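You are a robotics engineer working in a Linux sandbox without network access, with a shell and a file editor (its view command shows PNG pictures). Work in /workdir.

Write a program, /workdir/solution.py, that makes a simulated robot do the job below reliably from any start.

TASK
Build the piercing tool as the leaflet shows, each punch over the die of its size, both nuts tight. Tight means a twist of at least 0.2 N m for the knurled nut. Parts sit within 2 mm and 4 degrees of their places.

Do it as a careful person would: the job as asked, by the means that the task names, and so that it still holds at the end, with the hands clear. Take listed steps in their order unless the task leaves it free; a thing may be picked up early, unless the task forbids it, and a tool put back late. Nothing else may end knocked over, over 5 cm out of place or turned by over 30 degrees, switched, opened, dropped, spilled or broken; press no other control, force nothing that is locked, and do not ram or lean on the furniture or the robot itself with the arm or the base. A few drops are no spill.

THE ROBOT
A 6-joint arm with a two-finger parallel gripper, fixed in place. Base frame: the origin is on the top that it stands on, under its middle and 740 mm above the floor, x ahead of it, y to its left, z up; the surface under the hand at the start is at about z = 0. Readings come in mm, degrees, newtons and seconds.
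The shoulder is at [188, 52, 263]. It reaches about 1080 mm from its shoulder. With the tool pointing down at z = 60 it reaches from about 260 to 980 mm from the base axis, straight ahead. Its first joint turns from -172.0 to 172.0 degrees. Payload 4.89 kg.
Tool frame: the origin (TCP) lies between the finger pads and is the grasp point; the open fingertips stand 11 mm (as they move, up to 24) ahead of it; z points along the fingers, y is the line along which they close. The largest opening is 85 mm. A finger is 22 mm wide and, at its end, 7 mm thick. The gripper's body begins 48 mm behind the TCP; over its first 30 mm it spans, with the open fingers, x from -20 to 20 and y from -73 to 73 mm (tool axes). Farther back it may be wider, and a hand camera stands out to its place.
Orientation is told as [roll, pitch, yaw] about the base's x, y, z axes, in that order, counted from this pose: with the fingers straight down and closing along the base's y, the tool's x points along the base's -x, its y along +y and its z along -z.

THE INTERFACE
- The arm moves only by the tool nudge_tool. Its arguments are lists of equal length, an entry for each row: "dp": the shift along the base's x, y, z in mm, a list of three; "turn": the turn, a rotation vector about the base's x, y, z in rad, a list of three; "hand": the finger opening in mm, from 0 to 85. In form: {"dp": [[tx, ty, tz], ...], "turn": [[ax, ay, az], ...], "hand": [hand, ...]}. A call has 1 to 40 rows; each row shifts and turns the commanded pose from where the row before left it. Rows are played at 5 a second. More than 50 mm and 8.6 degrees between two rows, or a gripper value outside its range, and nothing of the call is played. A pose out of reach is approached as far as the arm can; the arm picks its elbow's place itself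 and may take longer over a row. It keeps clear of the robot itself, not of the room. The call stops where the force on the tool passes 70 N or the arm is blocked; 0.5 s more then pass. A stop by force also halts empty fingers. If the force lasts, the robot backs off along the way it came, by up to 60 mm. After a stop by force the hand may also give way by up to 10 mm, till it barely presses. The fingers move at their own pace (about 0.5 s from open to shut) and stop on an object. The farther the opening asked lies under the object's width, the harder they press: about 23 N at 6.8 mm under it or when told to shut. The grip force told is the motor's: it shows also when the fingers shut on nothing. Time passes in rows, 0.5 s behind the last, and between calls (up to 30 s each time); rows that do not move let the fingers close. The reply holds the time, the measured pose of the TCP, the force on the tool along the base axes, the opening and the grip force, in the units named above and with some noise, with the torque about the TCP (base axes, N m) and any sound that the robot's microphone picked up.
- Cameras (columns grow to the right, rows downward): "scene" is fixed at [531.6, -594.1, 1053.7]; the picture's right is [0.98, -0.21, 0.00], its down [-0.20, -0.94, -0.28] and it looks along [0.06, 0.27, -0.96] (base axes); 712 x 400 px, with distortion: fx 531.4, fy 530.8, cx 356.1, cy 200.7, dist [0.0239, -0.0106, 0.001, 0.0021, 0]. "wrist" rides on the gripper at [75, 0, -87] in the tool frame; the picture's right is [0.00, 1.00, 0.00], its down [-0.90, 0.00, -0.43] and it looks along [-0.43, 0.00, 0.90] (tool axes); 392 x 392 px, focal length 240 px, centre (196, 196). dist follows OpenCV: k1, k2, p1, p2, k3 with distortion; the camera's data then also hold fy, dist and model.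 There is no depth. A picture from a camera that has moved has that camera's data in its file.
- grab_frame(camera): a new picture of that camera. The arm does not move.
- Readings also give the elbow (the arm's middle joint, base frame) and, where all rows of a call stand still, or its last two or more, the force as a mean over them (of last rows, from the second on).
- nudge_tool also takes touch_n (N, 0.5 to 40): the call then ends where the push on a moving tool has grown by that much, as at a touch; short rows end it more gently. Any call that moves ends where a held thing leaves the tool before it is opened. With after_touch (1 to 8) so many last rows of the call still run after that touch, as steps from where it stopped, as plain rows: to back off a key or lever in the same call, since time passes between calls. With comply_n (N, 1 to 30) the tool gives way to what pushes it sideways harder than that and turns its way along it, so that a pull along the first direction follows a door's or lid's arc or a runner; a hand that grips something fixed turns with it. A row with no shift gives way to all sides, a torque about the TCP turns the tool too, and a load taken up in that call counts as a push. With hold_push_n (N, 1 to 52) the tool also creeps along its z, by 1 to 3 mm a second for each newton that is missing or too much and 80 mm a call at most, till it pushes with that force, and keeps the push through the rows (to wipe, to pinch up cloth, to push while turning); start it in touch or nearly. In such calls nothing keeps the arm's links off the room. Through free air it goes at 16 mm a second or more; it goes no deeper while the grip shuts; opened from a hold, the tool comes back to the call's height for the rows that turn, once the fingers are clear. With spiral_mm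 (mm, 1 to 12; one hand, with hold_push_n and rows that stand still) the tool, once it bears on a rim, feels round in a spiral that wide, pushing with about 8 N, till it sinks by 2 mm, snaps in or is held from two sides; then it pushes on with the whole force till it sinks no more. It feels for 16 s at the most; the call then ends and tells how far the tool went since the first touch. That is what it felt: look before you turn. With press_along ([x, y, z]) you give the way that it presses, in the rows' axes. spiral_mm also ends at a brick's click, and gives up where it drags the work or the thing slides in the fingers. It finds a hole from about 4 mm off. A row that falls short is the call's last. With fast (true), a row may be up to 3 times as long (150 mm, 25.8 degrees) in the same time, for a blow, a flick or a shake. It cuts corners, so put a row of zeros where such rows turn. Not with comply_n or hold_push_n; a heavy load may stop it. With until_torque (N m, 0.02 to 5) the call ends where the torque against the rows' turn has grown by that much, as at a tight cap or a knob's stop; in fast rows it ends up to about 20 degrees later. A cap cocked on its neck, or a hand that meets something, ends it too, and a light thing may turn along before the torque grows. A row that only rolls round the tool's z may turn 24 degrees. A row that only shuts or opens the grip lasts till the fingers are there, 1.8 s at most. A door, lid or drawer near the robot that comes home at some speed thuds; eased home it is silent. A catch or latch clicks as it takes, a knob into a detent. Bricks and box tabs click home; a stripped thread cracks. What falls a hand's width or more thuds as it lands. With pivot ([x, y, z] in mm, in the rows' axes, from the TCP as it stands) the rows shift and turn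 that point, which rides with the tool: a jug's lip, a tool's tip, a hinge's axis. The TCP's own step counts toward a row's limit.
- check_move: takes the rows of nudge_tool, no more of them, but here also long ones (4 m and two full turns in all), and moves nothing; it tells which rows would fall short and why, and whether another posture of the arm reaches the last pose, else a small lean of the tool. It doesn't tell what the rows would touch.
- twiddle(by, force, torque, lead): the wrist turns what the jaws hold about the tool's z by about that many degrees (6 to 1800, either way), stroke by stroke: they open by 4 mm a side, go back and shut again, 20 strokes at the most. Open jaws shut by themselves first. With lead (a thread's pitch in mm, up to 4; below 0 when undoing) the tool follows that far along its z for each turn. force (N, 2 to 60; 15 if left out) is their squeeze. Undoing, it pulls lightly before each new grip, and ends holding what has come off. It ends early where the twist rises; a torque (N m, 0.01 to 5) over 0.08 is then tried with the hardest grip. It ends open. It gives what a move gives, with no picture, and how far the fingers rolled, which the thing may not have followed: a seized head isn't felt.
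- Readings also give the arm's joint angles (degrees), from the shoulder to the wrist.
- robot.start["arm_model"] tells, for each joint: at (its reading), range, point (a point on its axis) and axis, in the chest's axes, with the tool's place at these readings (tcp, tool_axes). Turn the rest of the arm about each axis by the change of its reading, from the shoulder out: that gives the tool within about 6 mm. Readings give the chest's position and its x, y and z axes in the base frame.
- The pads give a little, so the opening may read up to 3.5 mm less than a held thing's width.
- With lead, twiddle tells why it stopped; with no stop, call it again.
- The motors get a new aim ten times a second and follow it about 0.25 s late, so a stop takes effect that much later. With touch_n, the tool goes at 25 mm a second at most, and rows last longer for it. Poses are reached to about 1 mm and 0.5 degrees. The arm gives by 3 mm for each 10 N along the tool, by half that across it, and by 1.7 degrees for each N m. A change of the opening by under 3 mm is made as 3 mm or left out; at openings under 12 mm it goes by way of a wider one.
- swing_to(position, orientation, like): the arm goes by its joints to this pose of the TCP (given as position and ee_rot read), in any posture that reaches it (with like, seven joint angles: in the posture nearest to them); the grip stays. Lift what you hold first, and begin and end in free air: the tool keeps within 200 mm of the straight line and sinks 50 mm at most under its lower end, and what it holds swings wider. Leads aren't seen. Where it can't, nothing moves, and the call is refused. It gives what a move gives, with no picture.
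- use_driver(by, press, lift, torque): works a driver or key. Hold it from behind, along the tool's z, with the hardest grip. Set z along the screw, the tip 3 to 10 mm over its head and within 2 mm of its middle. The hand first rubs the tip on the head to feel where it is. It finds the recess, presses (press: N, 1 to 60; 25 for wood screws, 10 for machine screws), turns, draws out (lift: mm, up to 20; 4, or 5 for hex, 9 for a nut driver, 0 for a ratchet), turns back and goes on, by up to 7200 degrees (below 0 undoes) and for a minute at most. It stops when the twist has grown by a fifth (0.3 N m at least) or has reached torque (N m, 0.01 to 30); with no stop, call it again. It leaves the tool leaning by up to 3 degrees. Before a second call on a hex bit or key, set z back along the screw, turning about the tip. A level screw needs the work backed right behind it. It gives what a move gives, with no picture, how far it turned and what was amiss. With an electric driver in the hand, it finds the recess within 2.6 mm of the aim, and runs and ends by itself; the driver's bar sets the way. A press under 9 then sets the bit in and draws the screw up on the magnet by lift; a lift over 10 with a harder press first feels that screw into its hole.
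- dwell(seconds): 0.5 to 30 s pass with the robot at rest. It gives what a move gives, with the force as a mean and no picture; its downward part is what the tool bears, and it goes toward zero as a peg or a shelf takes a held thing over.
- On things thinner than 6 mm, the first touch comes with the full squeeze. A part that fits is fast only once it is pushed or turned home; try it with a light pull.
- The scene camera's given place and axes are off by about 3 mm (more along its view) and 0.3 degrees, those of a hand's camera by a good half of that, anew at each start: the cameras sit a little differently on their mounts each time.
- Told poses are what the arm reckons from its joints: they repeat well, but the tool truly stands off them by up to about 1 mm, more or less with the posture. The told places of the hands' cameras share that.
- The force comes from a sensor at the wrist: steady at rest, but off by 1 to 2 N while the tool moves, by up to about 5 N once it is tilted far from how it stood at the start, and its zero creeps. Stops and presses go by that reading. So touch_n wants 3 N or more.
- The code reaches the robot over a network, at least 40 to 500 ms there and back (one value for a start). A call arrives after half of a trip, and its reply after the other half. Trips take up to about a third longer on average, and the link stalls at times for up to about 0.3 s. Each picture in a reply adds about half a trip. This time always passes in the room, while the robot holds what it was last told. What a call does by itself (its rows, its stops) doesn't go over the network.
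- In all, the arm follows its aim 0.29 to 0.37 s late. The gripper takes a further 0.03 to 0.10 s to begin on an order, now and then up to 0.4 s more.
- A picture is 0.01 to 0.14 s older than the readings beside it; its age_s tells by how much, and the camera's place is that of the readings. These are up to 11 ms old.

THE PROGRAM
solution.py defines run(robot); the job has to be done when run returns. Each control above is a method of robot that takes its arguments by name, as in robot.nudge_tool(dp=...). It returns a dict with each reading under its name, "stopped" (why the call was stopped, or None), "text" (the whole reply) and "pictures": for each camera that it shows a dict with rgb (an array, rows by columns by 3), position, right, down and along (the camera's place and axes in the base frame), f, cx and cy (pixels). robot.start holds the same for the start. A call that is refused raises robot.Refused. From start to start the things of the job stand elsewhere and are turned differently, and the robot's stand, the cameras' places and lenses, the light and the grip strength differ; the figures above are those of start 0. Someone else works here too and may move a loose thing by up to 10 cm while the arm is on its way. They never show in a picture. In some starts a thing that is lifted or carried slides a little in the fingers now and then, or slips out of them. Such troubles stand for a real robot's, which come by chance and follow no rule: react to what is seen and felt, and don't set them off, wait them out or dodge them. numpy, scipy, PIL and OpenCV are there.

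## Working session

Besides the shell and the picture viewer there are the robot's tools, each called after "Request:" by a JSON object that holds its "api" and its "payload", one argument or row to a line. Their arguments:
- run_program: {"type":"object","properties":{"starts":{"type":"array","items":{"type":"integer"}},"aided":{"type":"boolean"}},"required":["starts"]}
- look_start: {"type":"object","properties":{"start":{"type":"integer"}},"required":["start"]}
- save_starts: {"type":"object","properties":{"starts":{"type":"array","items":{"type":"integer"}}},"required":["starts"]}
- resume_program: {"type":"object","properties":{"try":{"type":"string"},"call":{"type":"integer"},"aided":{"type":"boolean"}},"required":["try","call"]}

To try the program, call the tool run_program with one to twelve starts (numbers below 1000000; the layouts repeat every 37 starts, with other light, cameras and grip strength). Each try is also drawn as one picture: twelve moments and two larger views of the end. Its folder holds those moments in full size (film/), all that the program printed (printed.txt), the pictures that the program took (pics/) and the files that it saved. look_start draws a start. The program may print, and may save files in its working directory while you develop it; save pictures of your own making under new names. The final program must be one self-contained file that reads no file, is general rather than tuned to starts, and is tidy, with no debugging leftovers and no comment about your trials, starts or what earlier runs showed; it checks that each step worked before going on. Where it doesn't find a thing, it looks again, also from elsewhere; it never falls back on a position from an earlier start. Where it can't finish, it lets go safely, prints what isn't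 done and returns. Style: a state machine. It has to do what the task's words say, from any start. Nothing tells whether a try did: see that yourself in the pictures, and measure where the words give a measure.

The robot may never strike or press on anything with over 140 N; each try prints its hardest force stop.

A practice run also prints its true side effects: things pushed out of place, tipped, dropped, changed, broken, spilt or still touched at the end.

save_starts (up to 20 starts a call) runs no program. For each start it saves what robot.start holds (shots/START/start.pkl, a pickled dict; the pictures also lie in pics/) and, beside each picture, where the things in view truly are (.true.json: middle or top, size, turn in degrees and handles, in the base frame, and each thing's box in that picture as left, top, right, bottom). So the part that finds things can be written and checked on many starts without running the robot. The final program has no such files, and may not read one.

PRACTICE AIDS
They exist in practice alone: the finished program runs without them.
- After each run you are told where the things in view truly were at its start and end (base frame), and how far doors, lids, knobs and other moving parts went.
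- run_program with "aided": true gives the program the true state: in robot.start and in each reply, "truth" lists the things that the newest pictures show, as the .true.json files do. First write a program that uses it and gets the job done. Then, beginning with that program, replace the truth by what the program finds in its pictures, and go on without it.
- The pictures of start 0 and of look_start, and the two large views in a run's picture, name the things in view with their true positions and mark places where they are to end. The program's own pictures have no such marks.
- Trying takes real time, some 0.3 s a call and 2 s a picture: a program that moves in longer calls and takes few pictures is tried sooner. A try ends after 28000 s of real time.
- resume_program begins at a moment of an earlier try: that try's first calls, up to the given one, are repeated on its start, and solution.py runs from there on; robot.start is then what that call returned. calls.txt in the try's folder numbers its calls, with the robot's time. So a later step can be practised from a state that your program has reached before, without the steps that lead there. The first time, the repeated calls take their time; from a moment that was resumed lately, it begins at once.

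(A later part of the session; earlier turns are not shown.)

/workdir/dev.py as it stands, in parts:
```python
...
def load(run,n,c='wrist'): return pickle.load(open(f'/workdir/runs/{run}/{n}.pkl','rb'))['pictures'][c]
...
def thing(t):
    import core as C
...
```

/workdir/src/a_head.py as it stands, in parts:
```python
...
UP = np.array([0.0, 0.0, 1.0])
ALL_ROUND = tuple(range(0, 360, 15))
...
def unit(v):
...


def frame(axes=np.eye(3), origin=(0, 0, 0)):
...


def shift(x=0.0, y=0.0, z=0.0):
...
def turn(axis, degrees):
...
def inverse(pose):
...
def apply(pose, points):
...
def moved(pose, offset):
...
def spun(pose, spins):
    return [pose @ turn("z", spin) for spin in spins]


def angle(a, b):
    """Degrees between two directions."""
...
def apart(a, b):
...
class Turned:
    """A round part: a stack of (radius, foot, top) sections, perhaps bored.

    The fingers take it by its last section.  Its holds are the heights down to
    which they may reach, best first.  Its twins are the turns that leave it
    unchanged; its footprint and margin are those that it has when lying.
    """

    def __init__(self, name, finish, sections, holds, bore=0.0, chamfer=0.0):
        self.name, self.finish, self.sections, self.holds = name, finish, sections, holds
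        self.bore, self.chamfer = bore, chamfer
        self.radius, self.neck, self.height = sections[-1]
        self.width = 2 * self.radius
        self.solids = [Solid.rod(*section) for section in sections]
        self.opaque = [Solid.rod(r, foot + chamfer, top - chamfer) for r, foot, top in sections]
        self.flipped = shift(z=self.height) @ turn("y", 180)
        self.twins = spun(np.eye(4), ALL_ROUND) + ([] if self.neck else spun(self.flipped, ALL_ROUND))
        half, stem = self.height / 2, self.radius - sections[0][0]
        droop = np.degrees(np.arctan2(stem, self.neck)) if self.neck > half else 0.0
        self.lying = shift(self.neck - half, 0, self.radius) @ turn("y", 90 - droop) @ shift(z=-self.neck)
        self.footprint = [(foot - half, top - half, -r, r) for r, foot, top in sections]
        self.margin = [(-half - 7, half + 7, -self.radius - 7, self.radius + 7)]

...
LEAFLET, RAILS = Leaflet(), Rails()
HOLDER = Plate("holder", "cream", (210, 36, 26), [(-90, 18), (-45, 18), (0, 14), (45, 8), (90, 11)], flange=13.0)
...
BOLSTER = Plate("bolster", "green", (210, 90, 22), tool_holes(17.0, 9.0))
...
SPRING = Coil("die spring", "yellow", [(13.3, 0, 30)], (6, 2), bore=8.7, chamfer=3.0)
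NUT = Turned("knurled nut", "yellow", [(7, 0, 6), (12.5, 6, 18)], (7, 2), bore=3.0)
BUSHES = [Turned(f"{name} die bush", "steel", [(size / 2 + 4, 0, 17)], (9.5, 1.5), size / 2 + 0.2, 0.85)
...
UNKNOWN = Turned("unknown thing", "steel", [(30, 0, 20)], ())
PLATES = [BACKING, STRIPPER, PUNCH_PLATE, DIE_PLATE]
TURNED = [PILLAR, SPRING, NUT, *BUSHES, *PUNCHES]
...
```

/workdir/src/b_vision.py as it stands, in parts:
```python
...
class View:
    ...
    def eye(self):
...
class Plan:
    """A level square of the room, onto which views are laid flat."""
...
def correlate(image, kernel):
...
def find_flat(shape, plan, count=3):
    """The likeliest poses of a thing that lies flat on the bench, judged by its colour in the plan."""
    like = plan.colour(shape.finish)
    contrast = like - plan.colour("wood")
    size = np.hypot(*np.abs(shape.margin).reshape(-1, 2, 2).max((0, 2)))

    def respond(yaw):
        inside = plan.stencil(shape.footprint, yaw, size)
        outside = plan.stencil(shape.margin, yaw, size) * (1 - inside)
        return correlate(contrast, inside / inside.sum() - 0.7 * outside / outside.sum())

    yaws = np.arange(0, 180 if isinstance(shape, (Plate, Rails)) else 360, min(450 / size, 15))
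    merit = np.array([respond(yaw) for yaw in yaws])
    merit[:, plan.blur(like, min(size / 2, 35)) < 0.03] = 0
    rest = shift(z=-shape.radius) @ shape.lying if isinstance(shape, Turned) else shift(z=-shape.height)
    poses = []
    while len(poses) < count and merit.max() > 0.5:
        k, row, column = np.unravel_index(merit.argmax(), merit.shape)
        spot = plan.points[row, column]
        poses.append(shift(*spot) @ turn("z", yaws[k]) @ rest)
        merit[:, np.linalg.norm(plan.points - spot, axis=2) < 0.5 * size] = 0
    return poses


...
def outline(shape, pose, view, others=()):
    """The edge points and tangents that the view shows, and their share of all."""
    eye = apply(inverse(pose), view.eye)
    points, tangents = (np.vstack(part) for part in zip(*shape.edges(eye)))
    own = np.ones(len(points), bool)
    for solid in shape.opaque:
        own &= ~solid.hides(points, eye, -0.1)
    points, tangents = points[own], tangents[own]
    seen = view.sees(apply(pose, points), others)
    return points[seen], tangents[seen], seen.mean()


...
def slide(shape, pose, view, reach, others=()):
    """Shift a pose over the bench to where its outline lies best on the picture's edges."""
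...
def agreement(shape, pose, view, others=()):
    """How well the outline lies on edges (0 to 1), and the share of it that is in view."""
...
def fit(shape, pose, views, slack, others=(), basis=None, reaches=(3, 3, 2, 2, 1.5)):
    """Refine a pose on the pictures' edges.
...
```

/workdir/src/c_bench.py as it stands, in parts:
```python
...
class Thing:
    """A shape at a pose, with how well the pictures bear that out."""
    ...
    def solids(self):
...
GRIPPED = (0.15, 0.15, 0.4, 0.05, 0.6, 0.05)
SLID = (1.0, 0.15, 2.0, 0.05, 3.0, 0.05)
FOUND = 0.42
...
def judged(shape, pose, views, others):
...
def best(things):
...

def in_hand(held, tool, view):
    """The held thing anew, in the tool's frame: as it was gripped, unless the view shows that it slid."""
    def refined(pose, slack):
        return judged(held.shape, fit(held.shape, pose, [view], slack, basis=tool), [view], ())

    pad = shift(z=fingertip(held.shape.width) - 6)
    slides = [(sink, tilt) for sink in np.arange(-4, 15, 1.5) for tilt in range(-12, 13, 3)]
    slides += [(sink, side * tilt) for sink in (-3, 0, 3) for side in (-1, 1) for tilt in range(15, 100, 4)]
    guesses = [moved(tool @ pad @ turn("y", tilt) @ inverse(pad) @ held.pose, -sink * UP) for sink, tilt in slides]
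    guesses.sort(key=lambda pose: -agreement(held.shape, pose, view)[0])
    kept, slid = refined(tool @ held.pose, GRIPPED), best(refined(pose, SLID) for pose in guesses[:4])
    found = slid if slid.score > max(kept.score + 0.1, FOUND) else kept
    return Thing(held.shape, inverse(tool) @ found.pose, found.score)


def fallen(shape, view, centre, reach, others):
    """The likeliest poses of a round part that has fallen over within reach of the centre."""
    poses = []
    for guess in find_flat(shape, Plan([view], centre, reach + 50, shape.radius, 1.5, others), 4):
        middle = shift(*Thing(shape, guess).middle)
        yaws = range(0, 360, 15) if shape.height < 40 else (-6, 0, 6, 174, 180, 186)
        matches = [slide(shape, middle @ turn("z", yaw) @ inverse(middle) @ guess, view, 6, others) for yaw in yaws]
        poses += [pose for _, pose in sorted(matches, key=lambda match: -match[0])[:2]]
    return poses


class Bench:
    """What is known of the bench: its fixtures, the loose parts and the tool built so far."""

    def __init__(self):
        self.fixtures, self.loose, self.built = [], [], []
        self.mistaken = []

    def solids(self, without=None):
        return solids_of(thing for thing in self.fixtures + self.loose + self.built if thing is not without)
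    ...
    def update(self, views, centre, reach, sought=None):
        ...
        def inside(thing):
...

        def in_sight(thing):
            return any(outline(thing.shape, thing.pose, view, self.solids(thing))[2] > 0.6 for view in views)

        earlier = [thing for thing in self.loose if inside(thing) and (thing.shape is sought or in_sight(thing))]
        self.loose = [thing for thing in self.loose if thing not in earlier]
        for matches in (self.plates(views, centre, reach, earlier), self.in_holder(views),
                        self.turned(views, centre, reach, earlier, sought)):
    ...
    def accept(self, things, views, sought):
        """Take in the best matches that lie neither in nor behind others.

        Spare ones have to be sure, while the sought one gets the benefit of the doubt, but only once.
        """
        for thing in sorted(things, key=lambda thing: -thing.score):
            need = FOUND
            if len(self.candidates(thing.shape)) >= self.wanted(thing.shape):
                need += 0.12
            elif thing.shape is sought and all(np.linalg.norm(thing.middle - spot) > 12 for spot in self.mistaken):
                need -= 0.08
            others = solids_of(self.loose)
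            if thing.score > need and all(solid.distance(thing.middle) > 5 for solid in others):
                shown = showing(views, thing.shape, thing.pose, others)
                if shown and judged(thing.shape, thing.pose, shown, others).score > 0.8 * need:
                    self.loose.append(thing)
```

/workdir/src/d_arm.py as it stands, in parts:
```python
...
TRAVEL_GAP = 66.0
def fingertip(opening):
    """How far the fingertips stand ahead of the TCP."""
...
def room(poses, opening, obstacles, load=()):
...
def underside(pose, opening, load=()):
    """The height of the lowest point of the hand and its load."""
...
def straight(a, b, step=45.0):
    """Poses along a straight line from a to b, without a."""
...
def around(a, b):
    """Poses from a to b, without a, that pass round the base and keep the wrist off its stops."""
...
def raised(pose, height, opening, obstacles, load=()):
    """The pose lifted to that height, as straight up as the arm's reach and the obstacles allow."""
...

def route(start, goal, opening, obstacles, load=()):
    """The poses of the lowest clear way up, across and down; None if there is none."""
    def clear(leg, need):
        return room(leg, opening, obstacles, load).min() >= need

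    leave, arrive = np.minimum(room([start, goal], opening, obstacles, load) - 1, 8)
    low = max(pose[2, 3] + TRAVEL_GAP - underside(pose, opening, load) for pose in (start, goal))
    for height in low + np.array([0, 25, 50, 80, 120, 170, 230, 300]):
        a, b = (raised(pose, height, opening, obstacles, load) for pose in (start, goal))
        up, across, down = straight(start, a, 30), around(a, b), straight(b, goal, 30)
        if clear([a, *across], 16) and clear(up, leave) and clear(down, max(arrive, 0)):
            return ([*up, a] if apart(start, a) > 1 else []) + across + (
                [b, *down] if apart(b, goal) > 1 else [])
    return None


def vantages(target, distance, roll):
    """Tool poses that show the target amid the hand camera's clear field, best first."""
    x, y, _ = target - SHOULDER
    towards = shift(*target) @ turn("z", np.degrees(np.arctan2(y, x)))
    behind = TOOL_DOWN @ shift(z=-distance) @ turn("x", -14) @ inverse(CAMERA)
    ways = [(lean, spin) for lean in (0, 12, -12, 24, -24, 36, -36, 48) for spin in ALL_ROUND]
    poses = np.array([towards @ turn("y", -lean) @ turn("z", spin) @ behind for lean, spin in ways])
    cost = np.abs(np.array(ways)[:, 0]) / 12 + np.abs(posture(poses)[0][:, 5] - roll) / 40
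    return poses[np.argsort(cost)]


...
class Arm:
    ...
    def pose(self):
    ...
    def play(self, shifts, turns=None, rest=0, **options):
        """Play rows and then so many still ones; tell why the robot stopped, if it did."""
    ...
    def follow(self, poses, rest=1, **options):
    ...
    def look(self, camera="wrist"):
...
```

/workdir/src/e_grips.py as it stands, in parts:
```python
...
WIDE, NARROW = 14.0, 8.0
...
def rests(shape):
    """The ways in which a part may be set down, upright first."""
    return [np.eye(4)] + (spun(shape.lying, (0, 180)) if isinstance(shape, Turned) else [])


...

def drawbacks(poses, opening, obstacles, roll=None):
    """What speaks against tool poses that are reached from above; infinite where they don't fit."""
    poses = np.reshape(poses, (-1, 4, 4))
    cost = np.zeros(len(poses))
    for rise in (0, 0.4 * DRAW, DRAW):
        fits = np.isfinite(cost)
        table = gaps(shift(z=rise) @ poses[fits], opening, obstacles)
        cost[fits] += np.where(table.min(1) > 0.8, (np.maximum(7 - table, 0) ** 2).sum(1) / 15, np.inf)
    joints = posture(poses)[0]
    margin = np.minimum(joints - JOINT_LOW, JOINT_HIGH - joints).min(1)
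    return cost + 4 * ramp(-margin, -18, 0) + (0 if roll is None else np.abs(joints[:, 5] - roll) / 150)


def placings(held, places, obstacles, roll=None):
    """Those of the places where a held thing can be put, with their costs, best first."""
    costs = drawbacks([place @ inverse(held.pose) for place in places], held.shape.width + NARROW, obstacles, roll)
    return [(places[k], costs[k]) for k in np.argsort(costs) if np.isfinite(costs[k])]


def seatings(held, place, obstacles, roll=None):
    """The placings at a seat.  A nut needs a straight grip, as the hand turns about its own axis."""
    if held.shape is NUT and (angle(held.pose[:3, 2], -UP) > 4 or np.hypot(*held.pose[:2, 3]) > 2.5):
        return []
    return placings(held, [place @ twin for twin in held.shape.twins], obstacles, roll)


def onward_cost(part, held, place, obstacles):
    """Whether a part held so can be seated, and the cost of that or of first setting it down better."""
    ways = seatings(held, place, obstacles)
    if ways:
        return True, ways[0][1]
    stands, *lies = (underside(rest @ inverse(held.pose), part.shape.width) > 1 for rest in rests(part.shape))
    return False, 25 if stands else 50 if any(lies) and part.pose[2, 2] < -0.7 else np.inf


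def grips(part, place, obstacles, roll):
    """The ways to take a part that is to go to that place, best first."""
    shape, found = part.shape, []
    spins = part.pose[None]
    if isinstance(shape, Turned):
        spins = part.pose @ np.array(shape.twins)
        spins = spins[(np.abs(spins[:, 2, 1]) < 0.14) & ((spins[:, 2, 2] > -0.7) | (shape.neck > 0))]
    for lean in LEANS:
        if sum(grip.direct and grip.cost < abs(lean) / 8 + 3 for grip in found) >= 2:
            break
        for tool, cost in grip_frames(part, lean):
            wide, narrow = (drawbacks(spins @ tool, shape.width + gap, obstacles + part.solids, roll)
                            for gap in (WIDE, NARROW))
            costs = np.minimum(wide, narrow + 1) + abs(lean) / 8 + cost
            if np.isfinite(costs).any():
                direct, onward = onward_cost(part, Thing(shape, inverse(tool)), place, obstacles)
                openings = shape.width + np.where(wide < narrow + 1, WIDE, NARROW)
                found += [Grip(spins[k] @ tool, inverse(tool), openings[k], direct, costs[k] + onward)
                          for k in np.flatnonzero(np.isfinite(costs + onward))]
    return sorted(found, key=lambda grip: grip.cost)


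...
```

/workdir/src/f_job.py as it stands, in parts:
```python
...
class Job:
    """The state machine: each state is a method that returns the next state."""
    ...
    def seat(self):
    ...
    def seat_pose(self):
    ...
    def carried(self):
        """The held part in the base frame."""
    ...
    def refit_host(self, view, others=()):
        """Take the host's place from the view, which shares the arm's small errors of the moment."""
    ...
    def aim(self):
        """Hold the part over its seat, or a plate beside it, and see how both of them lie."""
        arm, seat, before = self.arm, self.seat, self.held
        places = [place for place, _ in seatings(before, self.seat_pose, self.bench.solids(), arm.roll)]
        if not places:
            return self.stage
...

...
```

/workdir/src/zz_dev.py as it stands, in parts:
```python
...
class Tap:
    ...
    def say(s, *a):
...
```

```bash
cd /workdir && python3 - <<'EOF'
p='src/a_head.py'; s=open(p).read()
s=s.replace('NUT = Turned("knurled nut", "yellow", [(7, 0, 6), (12.5, 6, 18)], (7, 2), bore=3.0)','NUT = Turned("knurled nut", "yellow", [(7, 0, 7.5), (12.35, 7.5, 18)], (7, 2), bore=3.8, chamfer=0.15, tipped=49.0)')
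s=s.replace("holds, bore=0.0, chamfer=0.0):","holds, bore=0.0, chamfer=0.0, tipped=None):")
s=s.replace('''        self.footprint = [(foot - half''','''        self.falls = [self.lying]
        if tipped:
            edge = shift(sections[0][0])
            self.falls.append(shift(-4) @ turn("y", tipped) @ inverse(edge))
        self.footprint = [(foot - half''')
s=s.replace('''    unchanged; its footprint and margin are those that it has when lying.
''','''    unchanged, its falls the poses in which it comes to lie (or to lean, tipped
    by so many degrees); its footprint and margin are those of it lying.
''')
open(p,'w').write(s)

p='src/b_vision.py'; s=open(p).read()
s=s.replace("return points[seen], tangents[seen], seen.mean()","return points[seen], tangents[seen], seen.sum() / max(len(seen), 1)")
s=s.replace('''        return correlate(contrast, inside / inside.sum() - 0.7 * outside / outside.sum())
''','''        merit = correlate(contrast, inside / inside.sum() - 0.7 * outside / outside.sum())
        return merit * (correlate(like, outside / outside.sum()) < 0.3) if isinstance(shape, Turned) else merit
''')
s=s.replace('''    rest = shift(z=-shape.radius) @ shape.lying if isinstance(shape, Turned) else shift(z=-shape.height)
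''','''    rest = shift(z=-shape.radius if isinstance(shape, Turned) else -shape.height)
''')
open(p,'w').write(s)

p='src/c_bench.py'; s=open(p).read()
a=s.index('def in_hand('); b=s.index('class Bench:')
s=s[:a]+'''def in_hand(held, tool, view):
    """The held thing anew, in the tool's frame: as it was gripped, unless the view shows that it slid."""
    def refined(pose, slack):
        return judged(shape, fit(shape, pose, [view], slack, basis=pad), [view], ())

    shape, level = held.shape, unit(np.cross(tool[:3, 1], UP))
    pad = frame(np.c_[level, np.cross(UP, level), UP], apply(tool, (0, 0, fingertip(shape.width) - 5)))
    slides = [(sink, tilt) for sink in np.arange(-9, 12, 1.5) for tilt in range(-18, 19, 3)]
    slides += [(sink, side * tilt) for sink in (-3, 0, 3) for side in (-1, 1) for tilt in range(21, 100, 4)]
    guesses = [pad @ shift(z=-sink) @ turn("y", tilt) @ inverse(pad) @ tool @ held.pose for sink, tilt in slides]
    guesses.sort(key=lambda pose: -agreement(shape, pose, view)[0])
    kept, slid = refined(tool @ held.pose, GRIPPED), best(refined(pose, SLID) for pose in guesses[:5])
    found = slid if slid.score > max(kept.score + 0.1, 0.8 * FOUND) else kept
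    return Thing(shape, inverse(tool) @ found.pose, found.score)


def fallen(shape, view, centre, reach, others):
    """The likeliest poses of a round part that has fallen over within reach of the centre."""
    poses = []
    yaws = range(0, 360, 15) if shape.height < 40 else (-6, 0, 6, 174, 180, 186)
    for spot in find_flat(shape, Plan([view], centre, reach + 50, shape.radius, 1.5, others), 4):
        for fall in shape.falls:
            matches = [slide(shape, way @ fall, view, 6, others) for way in spun(spot, yaws)]
            poses += [pose for _, pose in sorted(matches, key=lambda match: -match[0])[:2]]
    return poses


'''+s[b:]
s=s.replace("SLID = (1.0, 0.15, 2.0, 0.05, 3.0, 0.05)","SLID = (0.2, 0.15, 2.0, 0.05, 3.0, 0.05)")
s=s.replace('''        def in_sight(thing):
            return any(outline(thing.shape, thing.pose, view, self.solids(thing))[2] > 0.6 for view in views)

        earlier = [thing for thing in self.loose if inside(thing) and (thing.shape is sought or in_sight(thing))]
''','''        def in_sight(thing):
            return (thing.shape is sought and np.linalg.norm(thing.middle - centre) < 5) or any(
                outline(thing.shape, thing.pose, view, self.solids(thing))[2] > 0.6 for view in views)

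        earlier = [thing for thing in self.loose if inside(thing) and in_sight(thing)]
''')
s=s.replace('''        Spare ones have to be sure, while the sought one gets the benefit of the doubt, but only once.
''','''        Spare ones have to be sure.  The sought one gets the benefit of the doubt, unless it was mistaken there before.
''')
s=s.replace('''            elif thing.shape is sought and all(np.linalg.norm(thing.middle - spot) > 12 for spot in self.mistaken):
                need -= 0.08
''','''            if thing.shape is sought:
                need += 0.07 * (sum(np.linalg.norm(thing.middle - spot) < 12 for spot in self.mistaken) - 1)
''')
open(p,'w').write(s)

p='src/d_arm.py'; s=open(p).read()
a=s.index('def route('); b=s.index('def vantages(')
s=s[:a]+'''def route(start, goal, opening, obstacles, load=()):
    """The poses of the lowest clear way up, across and down, else of the widest; None if there is none."""
    def gap(leg):
        return room(leg, opening, obstacles, load).min()

    leave, arrive = np.minimum(room([start, goal], opening, obstacles, load) - 1, 8)
    low = max(pose[2, 3] + TRAVEL_GAP - underside(pose, opening, load) for pose in (start, goal))
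    widest, way = 1.0, None
    for height in low + np.array([0, 25, 50, 80, 120, 170, 230, 300]):
        a, b = (raised(pose, height, opening, obstacles, load) for pose in (start, goal))
        up, across, down = straight(start, a, 30), around(a, b), straight(b, goal, 30)
        width = gap([a, *across])
        if width > widest + 1 and gap(up) >= leave and gap(down) >= max(arrive, 0):
            widest = width
            way = (up if apart(start, a) > 1 else []) + across + (down if apart(b, goal) > 1 else [])
        if widest > 16:
            break
    return way


'''+s[b:]
open(p,'w').write(s)

p='src/e_grips.py'; s=open(p).read()
s=s.replace('''    return [np.eye(4)] + (spun(shape.lying, (0, 180)) if isinstance(shape, Turned) else [])''','''    return [np.eye(4)] + ([shape.lying] if isinstance(shape, Turned) else [])''')
s=s.replace('''def drawbacks(poses, opening, obstacles, roll=None):
    """What speaks against tool poses that are reached from above; infinite where they don't fit."""''','''def drawbacks(poses, opening, obstacles, roll=None, least=0.8):
    """What speaks against tool poses that are reached from above; infinite where they lack the least gap."""''')
s=s.replace("np.where(table.min(1) > 0.8,","np.where(table.min(1) > least,")
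s=s.replace('''def placings(held, places, obstacles, roll=None):
    """Those of the places where a held thing can be put, with their costs, best first."""
    costs = drawbacks([place @ inverse(held.pose) for place in places], held.shape.width + NARROW, obstacles, roll)
''','''def placings(held, places, obstacles, roll=None, least=-1.2):
    """Those of the places where a held thing can be put, with their costs, best first."""
    tools = [place @ inverse(held.pose) for place in places]
    costs = drawbacks(tools, held.shape.width + NARROW, obstacles, roll, least)
''')
a=s.index('def seatings('); b=s.index('def onward_cost(')
s=s[:a]+s[b:]
s=s.replace("ways = seatings(held, place, obstacles)","ways = placings(held, place @ held.shape.twins, obstacles, least=0.8)")
s=s.replace("spins = part.pose @ np.array(shape.twins)","spins = part.pose @ shape.twins")
open(p,'w').write(s)
p='src/a_head.py'; s=open(p).read()
s=s.replace('''    return [pose @ turn("z", spin) for spin in spins]''','''    return np.array([pose @ turn("z", spin) for spin in spins])''')
s=s.replace("self.twins = spun(np.eye(4), ALL_ROUND) + ([] if self.neck else spun(self.flipped, ALL_ROUND))","self.twins = np.vstack([spun(way, ALL_ROUND) for way in (np.eye(4), self.flipped)[:1 if self.neck else 2]])")
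open(p,'w').write(s)
EOF
cat > src/zz_resume.py <<'EOF'

import json
def restore(robot):
    cfg = json.load(open('/workdir/tmp/resume.json'))
    e = [e for e in pickle.load(open(f"/workdir/runs/{cfg['run']}/log.pkl", 'rb')) if e['n'] <= cfg['n']][-1]
    SH = {s.name: s for s in PLATES + TURNED + [BOLSTER, HOLDER, RAILS, LEAFLET, UNKNOWN]}
    T = lambda t: t and Thing(SH[t[0]], t[1], t[2])
    tap = Tap(robot); tap.n = cfg['n']; tap.start = tap.last = robot.start if 'position' in robot.start else e['state']
    job = tap.job = Job(tap); b = job.bench
    b.loose, b.built, b.fixtures = ([T(t) for t in e[k]] for k in ('loose', 'built', 'fixtures'))
    job.arm.mount, job.held, job.place = e['mount'], T(e['held']), e['place']
    job.arm.hand = job.held.shape.width - 12 if job.held else job.arm.opening
    job.resume = job.approach; job.slack_nuts = [t for t in b.built if t.shape is NUT]
    return tap, job, cfg
def finish_dev(tap):
    pickle.dump(tap.log, open('log.pkl', 'wb')); pickle.dump(tap.moves, open('moves.pkl', 'wb'))
def run(robot):
    tap, job, cfg = restore(robot)
    job.find_bolster = getattr(job, cfg['state'])
    try: job.run()
    except Exception: traceback.print_exc(); tap.say(traceback.format_exc())
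    finish_dev(tap)
EOF
cat > src/zz_probe.py <<'EOF'

def run(robot):
    tap, job, cfg = restore(robot); arm, seat = job.arm, job.seat
    view = arm.look(); job.held = in_hand(job.held, arm.pose, view); job.refit_host(view, job.carried.solids)
    place = frame(job.place[:3, :3], job.seat_pose[:3, 3]); tool = place @ inverse(job.held.pose)
    ey = unit(tool[:3, 1] * (1, 1, 0)); ex = np.cross(ey, UP)
    top = moved(tool, (seat.mouth + 2 - seat.z) * UP)
    print('ex', ex, 'top', top[:3, 3])
    for x, y in [(x, 0) for x in np.arange(-2.5, 2.6, 0.5)] + [(0, y) for y in np.arange(-2, 2.1, 0.5)]:
        t = moved(top, x * ex + y * ey)
        arm.follow([moved(arm.pose, 5 * UP), moved(t, 4 * UP), t], rest=3); f0 = np.array(arm.reading['ft_force']); p0 = arm.pose[:3, 3] - top[:3, 3]
        arm.play([[0, 0, -1]] * 5, rest=3); p = arm.pose[:3, 3] - top[:3, 3]; f = np.array(arm.reading['ft_force']) - f0
        print(f"{x:4.1f} {y:4.1f} | at {p0 @ ex:4.1f} {p0 @ ey:4.1f} -> {p @ ex:4.1f} {p @ ey:4.1f} z {p[2] + 2:4.1f} F {f @ ex:4.1f} {f @ ey:4.1f} {f[2]:4.1f}")
    arm.follow([moved(arm.pose, 8 * UP), moved(top, 18 * UP)]); h = in_hand(job.held, arm.pose, arm.look())
    print(h.score, h.pose[:3, 3] - job.held.pose[:3, 3], angle(h.pose[:3, 2], job.held.pose[:3, 2]))
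    finish_dev(tap)
EOF
sed -i 's/places = \[place for place, _ in seatings(before, self.seat_pose, self.bench.solids(), arm.roll)\]/places = [place for place, _ in placings(before, self.seat_pose @ seat.shape.twins, self.bench.solids(), arm.roll)]/' src/f_job.py
./build.sh dev resume probe; python3 -c "import solution"; echo '{"run":"015_start0","n":327,"state":"aim"}' > tmp/resume.json; sed -n 324,329p runs/015_start0/calls.txt | cut -c1-150; python3 t_lying2.py | cut -c1-150 | tail -7
```

```text
324 511.7 s nudge_tool
325 512.0 s check_move
326 514.5 s nudge_tool
327 514.7 s grab_frame
328 516.9 s nudge_tool
329 519.0 s nudge_tool
014_start0 168 sight [896.0, -163.0, 10.0] 90 25.0 1.24 [(array([ 896.2, -163.2,   10. ]), 90, 0.58)] 0.6
014_start20 331 sight [770.0, -359.0, 8.0] 86 -96.0 1.2 [(array([ 769.4, -357.9,    7.9]), 86, 0.53)] 0.4
014_start20 336 search [770.0, -359.0, 8.0] 86 -96.0 0.73 [(array([ 769.5, -358.8,    7.9]), 86, 0.44)] 0.3
014_start20 339 search [770.0, -359.0, 8.0] 86 -96.0 0.74 [(array([ 769.6, -359.3,    7.9]), 86, 0.4)] 0.3
014_start20 342 search [770.0, -359.0, 8.0] 86 -96.0 0.7 [(array([ 769.5, -359.8,    7.9]), 86, 0.4)] 0.3
014_start20 345 sight [770.0, -359.0, 8.0] 86 -96.0 0.97 [(array([ 769.4, -358.5,    7.9]), 86, 0.7)] 0.3
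014_start20 350 search [770.0, -359.0, 8.0] 86 -96.0 0.65 [] 0.3
```

```bash
cd /workdir && ls && wc -l src/* && cat tmp/resume.json && cat src/zz_probe.py
```

```text
base_dev.py
build.sh
core.py
dev.py
pics
runs
shots
solution.py
src
start0
t_bars.py
t_cal.py
t_dbg.py
t_fix.py
t_held.py
t_l3.py
t_l4.py
t_l5.py
t_leaf.py
t_leaf2.py
t_look.py
t_lying.py
t_lying2.py
t_nut.py
t_nut2.py
t_pecks.py
t_plan.py
t_slides.py
t_sweep.py
t_tune.py
t_why.py
tmp
  325 src/a_head.py
  285 src/b_vision.py
  191 src/c_bench.py
  282 src/d_arm.py
  118 src/e_grips.py
  424 src/f_job.py
   76 src/zz_dev.py
   25 src/zz_far.py
   84 src/zz_mech.py
   16 src/zz_probe.py
   22 src/zz_resume.py
   56 src/zz_survey.py
 1904 total
{"run":"015_start0","n":327,"state":"aim"}

def run(robot):
    tap, job, cfg = restore(robot); arm, seat = job.arm, job.seat
    view = arm.look(); job.held = in_hand(job.held, arm.pose, view); job.refit_host(view, job.carried.solids)
    place = frame(job.place[:3, :3], job.seat_pose[:3, 3]); tool = place @ inverse(job.held.pose)
    ey = unit(tool[:3, 1] * (1, 1, 0)); ex = np.cross(ey, UP)
    top = moved(tool, (seat.mouth + 2 - seat.z) * UP)
    print('ex', ex, 'top', top[:3, 3])
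    for x, y in [(x, 0) for x in np.arange(-2.5, 2.6, 0.5)] + [(0, y) for y in np.arange(-2, 2.1, 0.5)]:
        t = moved(top, x * ex + y * ey)
        arm.follow([moved(arm.pose, 5 * UP), moved(t, 4 * UP), t], rest=3); f0 = np.array(arm.reading['ft_force']); p0 = arm.pose[:3, 3] - top[:3, 3]
        arm.play([[0, 0, -1]] * 5, rest=3); p = arm.pose[:3, 3] - top[:3, 3]; f = np.array(arm.reading['ft_force']) - f0
        print(f"{x:4.1f} {y:4.1f} | at {p0 @ ex:4.1f} {p0 @ ey:4.1f} -> {p @ ex:4.1f} {p @ ey:4.1f} z {p[2] + 2:4.1f} F {f @ ex:4.1f} {f @ ey:4.1f} {f[2]:4.1f}")
    arm.follow([moved(arm.pose, 8 * UP), moved(top, 18 * UP)]); h = in_hand(job.held, arm.pose, arm.look())
    print(h.score, h.pose[:3, 3] - job.held.pose[:3, 3], angle(h.pose[:3, 2], job.held.pose[:3, 2]))
    finish_dev(tap)
```

```bash
cd /workdir && cat src/f_job.py
```

```text
# ---------------------------------------------------------------- the job

SWEEP = [(x, y, 10) for k, x in enumerate((-300, -110, 80, 270, 450)) for y in (-150, 30, 190)[::1 if k % 2 else -1]]
PECKS = [(0, 0), (0, 0), (1.2, 0), (-1.2, 0), (0, 1.2), (0, -1.2), (2.4, 0), (-2.4, 0),
         (1.2, 1.2), (-1.2, 1.2), (-1.2, -1.2), (1.2, -1.2)]
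HIGH = 290.0
AIM_GAP = 20.0
HOME = 2.4
SITS = 0.33
TIGHT = 0.3
RUN_DOWN = 1900.0
PATIENCE = 16


class Job:
    """The state machine: each state is a method that returns the next state."""

    def __init__(self, robot):
        self.arm, self.bench = Arm(robot), Bench()
        self.troubles = Setback, robot.Refused
        self.resume, self.setbacks = self.find_bolster, 0
        self.views = []                 # the pictures of the first look round
        self.part = self.grip = None    # the loose part that is being fetched, and how
        self.tried = []                 # the tool poses at which it was tried before
        self.last_seen = None           # where to look for it first
        self.held = None                # the part in the hand, in the tool's frame
        self.place = None               # the pose in which it is to be put down
        self.slack_nuts = []

    def run(self):
        state = self.find_bolster
        while state and self.setbacks < PATIENCE:
            try:
                state = state()
            except self.troubles as trouble:
                print(f"{state.__name__}: {trouble}")
                self.setbacks += 1
                state = self.recover
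        if state:
            self.give_up()

    def begin(self, state):
        """Go on to a new step, to which later setbacks return."""
        self.resume, self.setbacks = state, 0
        return state

    # What the states share

    @property
    def bolster(self):
        return self.bench.built[0]

    @property
    def seat(self):
        return SEATS[len(self.bench.built) - 1]

    @property
    def host(self):
        return next(thing for thing in self.bench.built if thing.shape is self.seat.host)

    @property
    def seat_pose(self):
        x, y, _ = apply(self.host.pose, (self.seat.x, 0, self.host.shape.height))
        return frame(self.host.pose[:3, :3], (x, y, self.bolster.pose[2, 3] + self.seat.z))

    @property
    def carried(self):
        """The held part in the base frame."""
        return Thing(self.held.shape, self.arm.pose @ self.held.pose)

    def over_seat(self):
        return np.linalg.norm((self.carried.middle - self.seat_pose[:3, 3])[:2]) < 25

    def gripping(self, shape):
        return self.arm.reading["grip_force"] > 5 and -4 < self.arm.opening - shape.width < 2.5

    def look_at(self, target, distance, floor=TRAVEL_GAP, roll=None):
        """A picture of the target, taken with the empty hand above the floor; None if out of reach."""
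        arm, obstacles = self.arm, self.bench.solids()
        arm.hand = OPEN
        poses = vantages(np.array(target, float), distance, arm.roll if roll is None else roll)
        poses = [pose for pose in poses[room(poses, OPEN, obstacles) > 14] if underside(pose, OPEN) > floor]
        return None if arm.travel(poses[:8], obstacles) is None else arm.look()

    def refit_host(self, view, others=()):
        """Take the host's place from the view, which shares the arm's small errors of the moment."""
        seen = located(self.host, [view], SEATED, [*self.bench.solids(self.host), *others])
        if seen.score > FOUND:
            self.host.pose = seen.pose

    def lift(self, height):
        self.arm.go(straight(self.arm.pose, moved(self.arm.pose, height * UP), DRAW), rest=0)

    def withdraw(self, height):
        """Draw the hand up till it is clear of that height."""
        arm = self.arm
        arm.go(straight(arm.pose, hover(arm.pose, max(arm.hand, arm.opening), height, self.bench.solids())))

    def lift_free(self):
        """Lift the held part off what it rests on, or out of its seat."""
        mouth = self.seat.mouth + AIM_GAP if self.over_seat() else 0
        self.lift(max(mouth - self.carried.pose[2, 3], DRAW))

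    def carry(self, places, offsets):
        """Take the held part to one of the offsets from the first place that can be reached."""
        options = [(place, offset) for place in places for offset in offsets]
        tools = [place @ inverse(self.held.pose) for place, _ in options]
        goals = [moved(tool, offset) for tool, (_, offset) in zip(tools, options)]
        index = self.arm.travel(goals, self.bench.solids(), load_of(self.held), tools)
        if index is None:
            raise Setback(f"there is no clear way with the {self.held.shape.name}")
        self.place = options[index][0]

    def lower(self, place, push):
        """Lower the held part till it bears on something; tell how far above the place that is."""
        tool = place @ inverse(self.held.pose)
        heights = [self.arm.pose[2, 3] - tool[2, 3]]
        while heights[-1] > -6:
            heights.append(heights[-1] - (1.5 if heights[-1] < 10 or len(heights) < 6 else 5))
        self.arm.follow([moved(tool, height * UP) for height in heights[1:]], rest=0, touch_n=push)
        if not self.gripping(self.held.shape):
            raise Setback(f"the {self.held.shape.name} left the hand")
        return self.arm.pose[2, 3] - tool[2, 3]

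    def let_go(self):
        """Open the hand and draw it up to where it can look at the part."""
        arm, part = self.arm, self.carried
        self.held, self.last_seen = None, part.middle
        arm.set_hand(max(arm.opening, part.shape.width + NARROW))
        self.lift(DRAW)
        arm.hand = part.shape.width + 24
        self.withdraw(part.ceiling + 15)

    # Getting to know the bench

    def find_bolster(self):
        arm = self.arm
        self.bench = Bench()
        arm.go(straight(arm.pose, raised(arm.pose, HIGH + 45, OPEN, ())))
        scene = arm.look("scene")
        centre = scene.along_sight(scene.eye + scene.camera[:3, 2], 0)
        targets = [pose[:3, 3] for pose in find_flat(BOLSTER, Plan([scene], centre, 700, BOLSTER.height, 4.0))]
        targets += [apply(turn("z", bearing), (600, 0, 0)) for bearing in range(-120, 121, 30)]
        for target in targets:
            view = self.look_at(target, 430, HIGH)
            bolster = view and find_fixture(BOLSTER, [view], target, 250)
            if bolster and bolster.score > FOUND:
                self.bench.built, self.views = [bolster], [scene, view]
                return self.find_leaflet
        raise Setback("the bolster is not to be seen")

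    def find_leaflet(self):
        behind = apply(self.bolster.pose, (0, 300, 0))
        for x in (0, -160, 160):
            self.views += filter(None, [self.look_at(apply(self.bolster.pose, (x, 230, 0)), 500, HIGH)])
            guesses = [find_fixture(LEAFLET, [view], behind, 400, self.bolster.solids) for view in self.views]
            leaflet = best(settle(LEAFLET, guess.pose, self.views[1:], (), LEVEL, 10) for guess in guesses if guess)
            if leaflet and leaflet.score > 0.55:
                break
        if not leaflet:
            raise Setback("the leaflet is not to be seen")
        self.bench.fixtures = [leaflet]
        return self.calibrate

    def calibrate(self):
        rolls = np.linspace(140, -140, 5) * np.sign(self.arm.roll)
        views = [self.look_at(self.bolster.middle, distance, 100, roll)
                 for distance, roll in zip((230, 280, 230, 280, 230), rolls)]
        self.views = [view for view in views if view]
        if len(self.views) < 3:
            raise Setback("there are too few views of the bolster")
        guess = settle(BOLSTER, self.bolster.pose, self.views, (), LEVEL, 6)
        self.bolster.pose, self.arm.mount = calibrate(self.views, guess.pose)
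        if judged(BOLSTER, self.bolster.pose, self.views, ()).score < 0.55:
            raise Setback("the views of the bolster do not agree")
        return self.begin(self.survey)

    def survey(self):
        bench, middle = self.bench, apply(self.bolster.pose, (70, 30, 0))
        self.views += filter(None, (self.look_at(apply(self.bolster.pose, spot), 290, 110) for spot in SWEEP))
        for shape in (HOLDER, RAILS):
            bench.fixtures += filter(None, [find_fixture(shape, self.views, middle, 560, bench.solids())])
        bench.update(self.views, middle, 560)
        return self.next_part

    # Fetching a part

    def next_part(self):
        self.last_seen, self.tried, self.bench.mistaken = None, [], []
        return self.begin(self.approach if len(self.bench.built) <= len(SEATS) else self.tighten)

    def approach(self):
        """Choose the best grip on a part of the wanted kind, and take the hand over it."""
        def doubt(option):
            grip, part = option
            before = sum(apart(tool, grip.tool) < 15 and abs(tool[:3, 1] @ grip.tool[:3, 1]) > 0.9
                         for tool in self.tried)
            return grip.cost + 4 * before - 10 * min(part.score, 0.6)

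        arm, bench = self.arm, self.bench
        parts = bench.candidates(self.seat.shape)
        if not parts:
            return self.search
        options = [(grip, part) for part in parts for grip in grips(part, self.seat_pose, bench.solids(part), arm.roll)]
        for grip, part in sorted(options, key=doubt)[:40]:
            arm.hand = grip.opening
            above = hover(grip.tool, grip.opening, part.ceiling, bench.solids())
            if arm.travel([above], bench.solids(), (), [grip.tool]) is not None:
                self.part, self.grip, self.last_seen = part, grip, part.middle
                return self.sight
        self.last_seen = parts[0].middle
        bench.loose.remove(parts[0])
        raise Setback(f"the {self.seat.shape.name} is out of reach")

    def sight(self):
        """Look at the part from over it, and set the grip by what is seen."""
        bench, grip, shape = self.bench, self.grip, self.part.shape
        bench.mistaken.append(self.part.middle)
        bench.update([self.arm.look()], self.last_seen, 60, shape)
        in_part = inverse(self.part.pose) @ grip.tool
        for part in bench.candidates(shape):
            for tool in (part.pose @ twin @ in_part for twin in shape.twins):
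                near = apart(tool, grip.tool) < 10 and angle(tool[:3, 0], grip.tool[:3, 0]) < 7
                if near and np.isfinite(drawbacks(tool, grip.opening, bench.solids())[0]):
                    self.part, grip.tool = part, tool
                    bench.mistaken.pop()
                    return self.pick
        raise Setback(f"the {shape.name} is not as it was")

    def search(self):
        """Look for the part where it was last seen, round that spot and then all over the bench."""
        shape, spots = self.seat.shape, list(apply(self.bolster.pose, SWEEP))
        if self.last_seen is not None:
            spots.sort(key=lambda spot: np.linalg.norm(spot - self.last_seen))
            steps = (0, 0, 10), (80, 0, 10), (0, 80, 10), (-80, 0, 10), (0, -80, 10)
            spots[:0] = [self.last_seen * (1, 1, 0) + step for step in steps]
        for count, spot in enumerate(spots):
            roll = (67 * self.setbacks + 40 * count) % 280 - 140 if self.setbacks > 2 else None
            view = self.look_at(spot, 270, 110, roll)
            if view:
                self.bench.update([view], spot, 140, shape)
            if self.bench.candidates(shape):
                return self.approach
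        self.setbacks += 3
        raise Setback(f"the {shape.name} is not to be seen")

    def pick(self):
        arm, grip, shape = self.arm, self.grip, self.part.shape
        near = moved(grip.tool, DRAW * UP)
        self.tried.append(grip.tool)
        arm.go([*straight(arm.pose, near), *straight(near, grip.tool)], touch_n=6)
        arm.set_hand(shape.width - 12, rest=4)
        if not self.gripping(shape):
            arm.set_hand(max(arm.opening + NARROW, grip.opening))
            raise Setback(f"the fingers missed the {shape.name}")
        off = apply(inverse(grip.tool), arm.pose[:3, 3]) * (1, 0, 1)
        self.held = Thing(shape, moved(grip.held, -off))
        self.bench.loose.remove(self.part)
        self.tried.pop()
        self.lift_free()
        return self.aim if grip.direct else self.stage

    def stage(self):
        """Set the part down on a bare spot, where it can be taken with a better grip."""
        arm, obstacles, shape = self.arm, self.bench.solids(), self.held.shape
        spots = apply(self.bolster.pose, [(x, y, 0) for x in range(-200, 340, 20) for y in range(-150, 170, 20)])
        free = np.min([solid.distance(spots + 10 * UP) for solid in obstacles + STAND], 0)
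        far = np.linalg.norm((spots - SHOULDER)[:, :2], axis=1)
        merit = (np.minimum(free, 70 + shape.width) - 0.3 * np.maximum(np.abs(far - 600) - 170, 0)
                 - 0.02 * np.linalg.norm(spots - arm.pose[:3, 3], axis=1))
        ways = [[place for spot in spots[np.argsort(-merit)[:6]] for place, _ in placings(
            self.held, [way @ rest for way in spun(shift(*spot), ALL_ROUND)], obstacles, arm.roll)[:2]]
            for rest in rests(shape)]
        self.carry([place for places in ways for place in places], [TRAVEL_GAP * UP])
        self.held = in_hand(self.held, arm.pose, arm.look())
        if abs(self.lower(self.place, 4)) > 4.5:
            self.bench.fixtures.append(Thing(UNKNOWN, shift(*self.carried.middle[:2])))
            raise Setback("the spot is not bare")
        self.bench.loose.append(Thing(shape, self.place, FOUND))
        self.let_go()
        self.setbacks += 1
        return self.approach

    # Seating it

    def aim(self):
        """Hold the part over its seat, or a plate beside it, and see how both of them lie."""
        arm, seat, before = self.arm, self.seat, self.held
        places = [place for place, _ in placings(before, self.seat_pose @ seat.shape.twins, self.bench.solids(), arm.roll)]
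        if not places:
            return self.stage
        aside = (-60, 60, 0) if isinstance(seat.shape, Plate) else (0,)
        self.carry(places, [y * self.bolster.pose[:3, 1] + (seat.mouth + AIM_GAP - seat.z) * UP for y in aside])
        view, twin = arm.look(), inverse(self.seat_pose) @ self.place
        if not self.gripping(seat.shape):
            raise Setback(f"the {seat.shape.name} left the hand")
        self.held = in_hand(before, arm.pose, view)
        self.refit_host(view, self.carried.solids)
        self.place = self.seat_pose @ twin
        if angle(self.held.pose[:3, 2], before.pose[:3, 2]) > 6 or not placings(
                self.held, [self.place], self.bench.solids()):
            self.setbacks += 1
            return self.aim
        return self.insert

    def insert(self):
        """Lower the part into its seat; where it catches, try again a little to the side."""
        arm, seat = self.arm, self.seat
        tool = self.place @ inverse(self.held.pose)
        across = unit(tool[:3, 1] * (1, 1, 0))
        over = moved(tool, (seat.mouth + AIM_GAP - seat.z) * UP)
        arm.go(straight(arm.pose, over) + straight(over, moved(over, (4 - AIM_GAP) * UP)), rest=2)
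        for count, (x, y) in enumerate(PECKS):
            offset = x * np.cross(across, UP) + y * across
            if count:
                clear = moved(arm.pose, 3 * UP)
                arm.follow([clear, frame(tool[:3, :3], np.r_[(tool[:3, 3] + offset)[:2], clear[2, 3]])], rest=2)
            if self.lower(moved(self.place, offset), 14 if count == 1 else 8) < HOME:
                return self.run_down if seat.shape is NUT else self.release
        self.setbacks += 2
        raise Setback(f"the {seat.shape.name} does not go home")

    def release(self):
        self.resume = self.check
        self.let_go()
        return self.check

    def check(self):
        """See that the part sits in its seat; if it doesn't, it has to be found again."""
        bench, shape = self.bench, self.seat.shape
        for distance in (None, 240):
            view = self.look_at(self.place[:3, 3], distance) if distance else self.arm.look()
            seen = view and located(Thing(shape, self.place), [view], SEATED, bench.solids())
            if seen and seen.score > SITS and apart(seen.pose, self.place) < 2.5:
                self.refit_host(view, seen.solids)
                bench.built.append(Thing(shape, frame(self.seat_pose[:3, :3], seen.pose[:3, 3]), seen.score))
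                self.slack_nuts += bench.built[-1:] if shape is NUT else []
                return self.next_part
        self.resume = self.approach
        raise Setback(f"the {shape.name} is not in its seat")

    # The nuts

    def screw(self, degrees):
        """Turn the nut between the fingers by up to so much; tell how far, and whether it is tight."""
        turned = 0.0
        while degrees - turned > 20:
            reading = self.arm.twiddle(min(degrees - turned, 1800), THREAD_PITCH, TIGHT)
            turned += max(reading["fingers rolled"], 20)
            if reading["stopped"]:
                if "torque" not in reading["stopped"]:
                    raise Setback(reading["stopped"])
                return turned, True
        return turned, False

    def run_down(self):
        """Screw the nut nearly home; tightened alone, it would tip the backing plate."""
        turned, _ = self.screw(RUN_DOWN)
        self.place = moved(self.place, -turned / 360 * THREAD_PITCH * UP)
        return self.release

    def tighten(self):
        """Tighten the nuts by turns, till neither gives any more."""
        arm, bench, nut = self.arm, self.bench, self.slack_nuts[-1]
        tools = np.array([nut.pose @ twin @ grip_frame(NUT, NUT.holds[0], 0) for twin in NUT.twins])
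        arm.hand = NUT.width + WIDE
        tools = tools[np.argsort(drawbacks(tools, arm.hand, bench.solids(), arm.roll))]
        goals = [hover(tool, arm.hand, nut.ceiling, bench.solids()) for tool in tools]
        index = arm.travel(goals, bench.solids(), (), tools)
        if index is None:
            raise Setback("there is no clear way to the nut")
        seen = located(nut, [arm.look()], SEATED, bench.solids(nut))
        if seen.score < SITS:
            raise Setback("the nut is not to be seen on its stud")
        arm.go(straight(arm.pose, moved(tools[index], seen.middle - nut.middle)), touch_n=6)
        turned, tight = self.screw(1800)
        self.lift(DRAW)
        if not tight:
            raise Setback("the nut does not get tight")
        self.slack_nuts.pop()
        if turned > 45 and not self.slack_nuts:
            self.slack_nuts = [thing for thing in bench.built if thing.shape is NUT and thing is not nut]
            self.setbacks += 1
        return self.tighten if self.slack_nuts else self.finish

    # Ending, well or not

    def recover(self):
        """Get the hand clear of the work, and take up the step again."""
        arm = self.arm
        arm.play([], rest=3)
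        if self.held and self.gripping(self.held.shape):
            self.lift_free()
            return self.aim
        if self.held:
            self.last_seen = self.carried.middle
            if self.over_seat():
                self.resume, self.place = self.check, self.seat_pose
            arm.set_hand(max(arm.opening, self.held.shape.width + NARROW))
            self.held = None
        self.withdraw(0 if self.last_seen is None else self.last_seen[2] + 30)
        return self.resume

    def finish(self):
        self.withdraw(HIGH)
        print("The piercing tool is built and both nuts are tight.")

    def give_up(self):
        """Put down what is in the hand, get clear and say what is left to do."""
        left = [seat.shape.name for seat in SEATS[max(len(self.bench.built) - 1, 0):]]
        try:
            if self.held and self.gripping(self.held.shape):
                self.lift_free()
                self.stage()
            self.withdraw(HIGH)
        except self.troubles as trouble:
            print(f"give_up: {trouble}")
        print("Not done:", ", ".join(left + ["tightening the nuts"]))


def run(robot):
    Job(robot).run()
```

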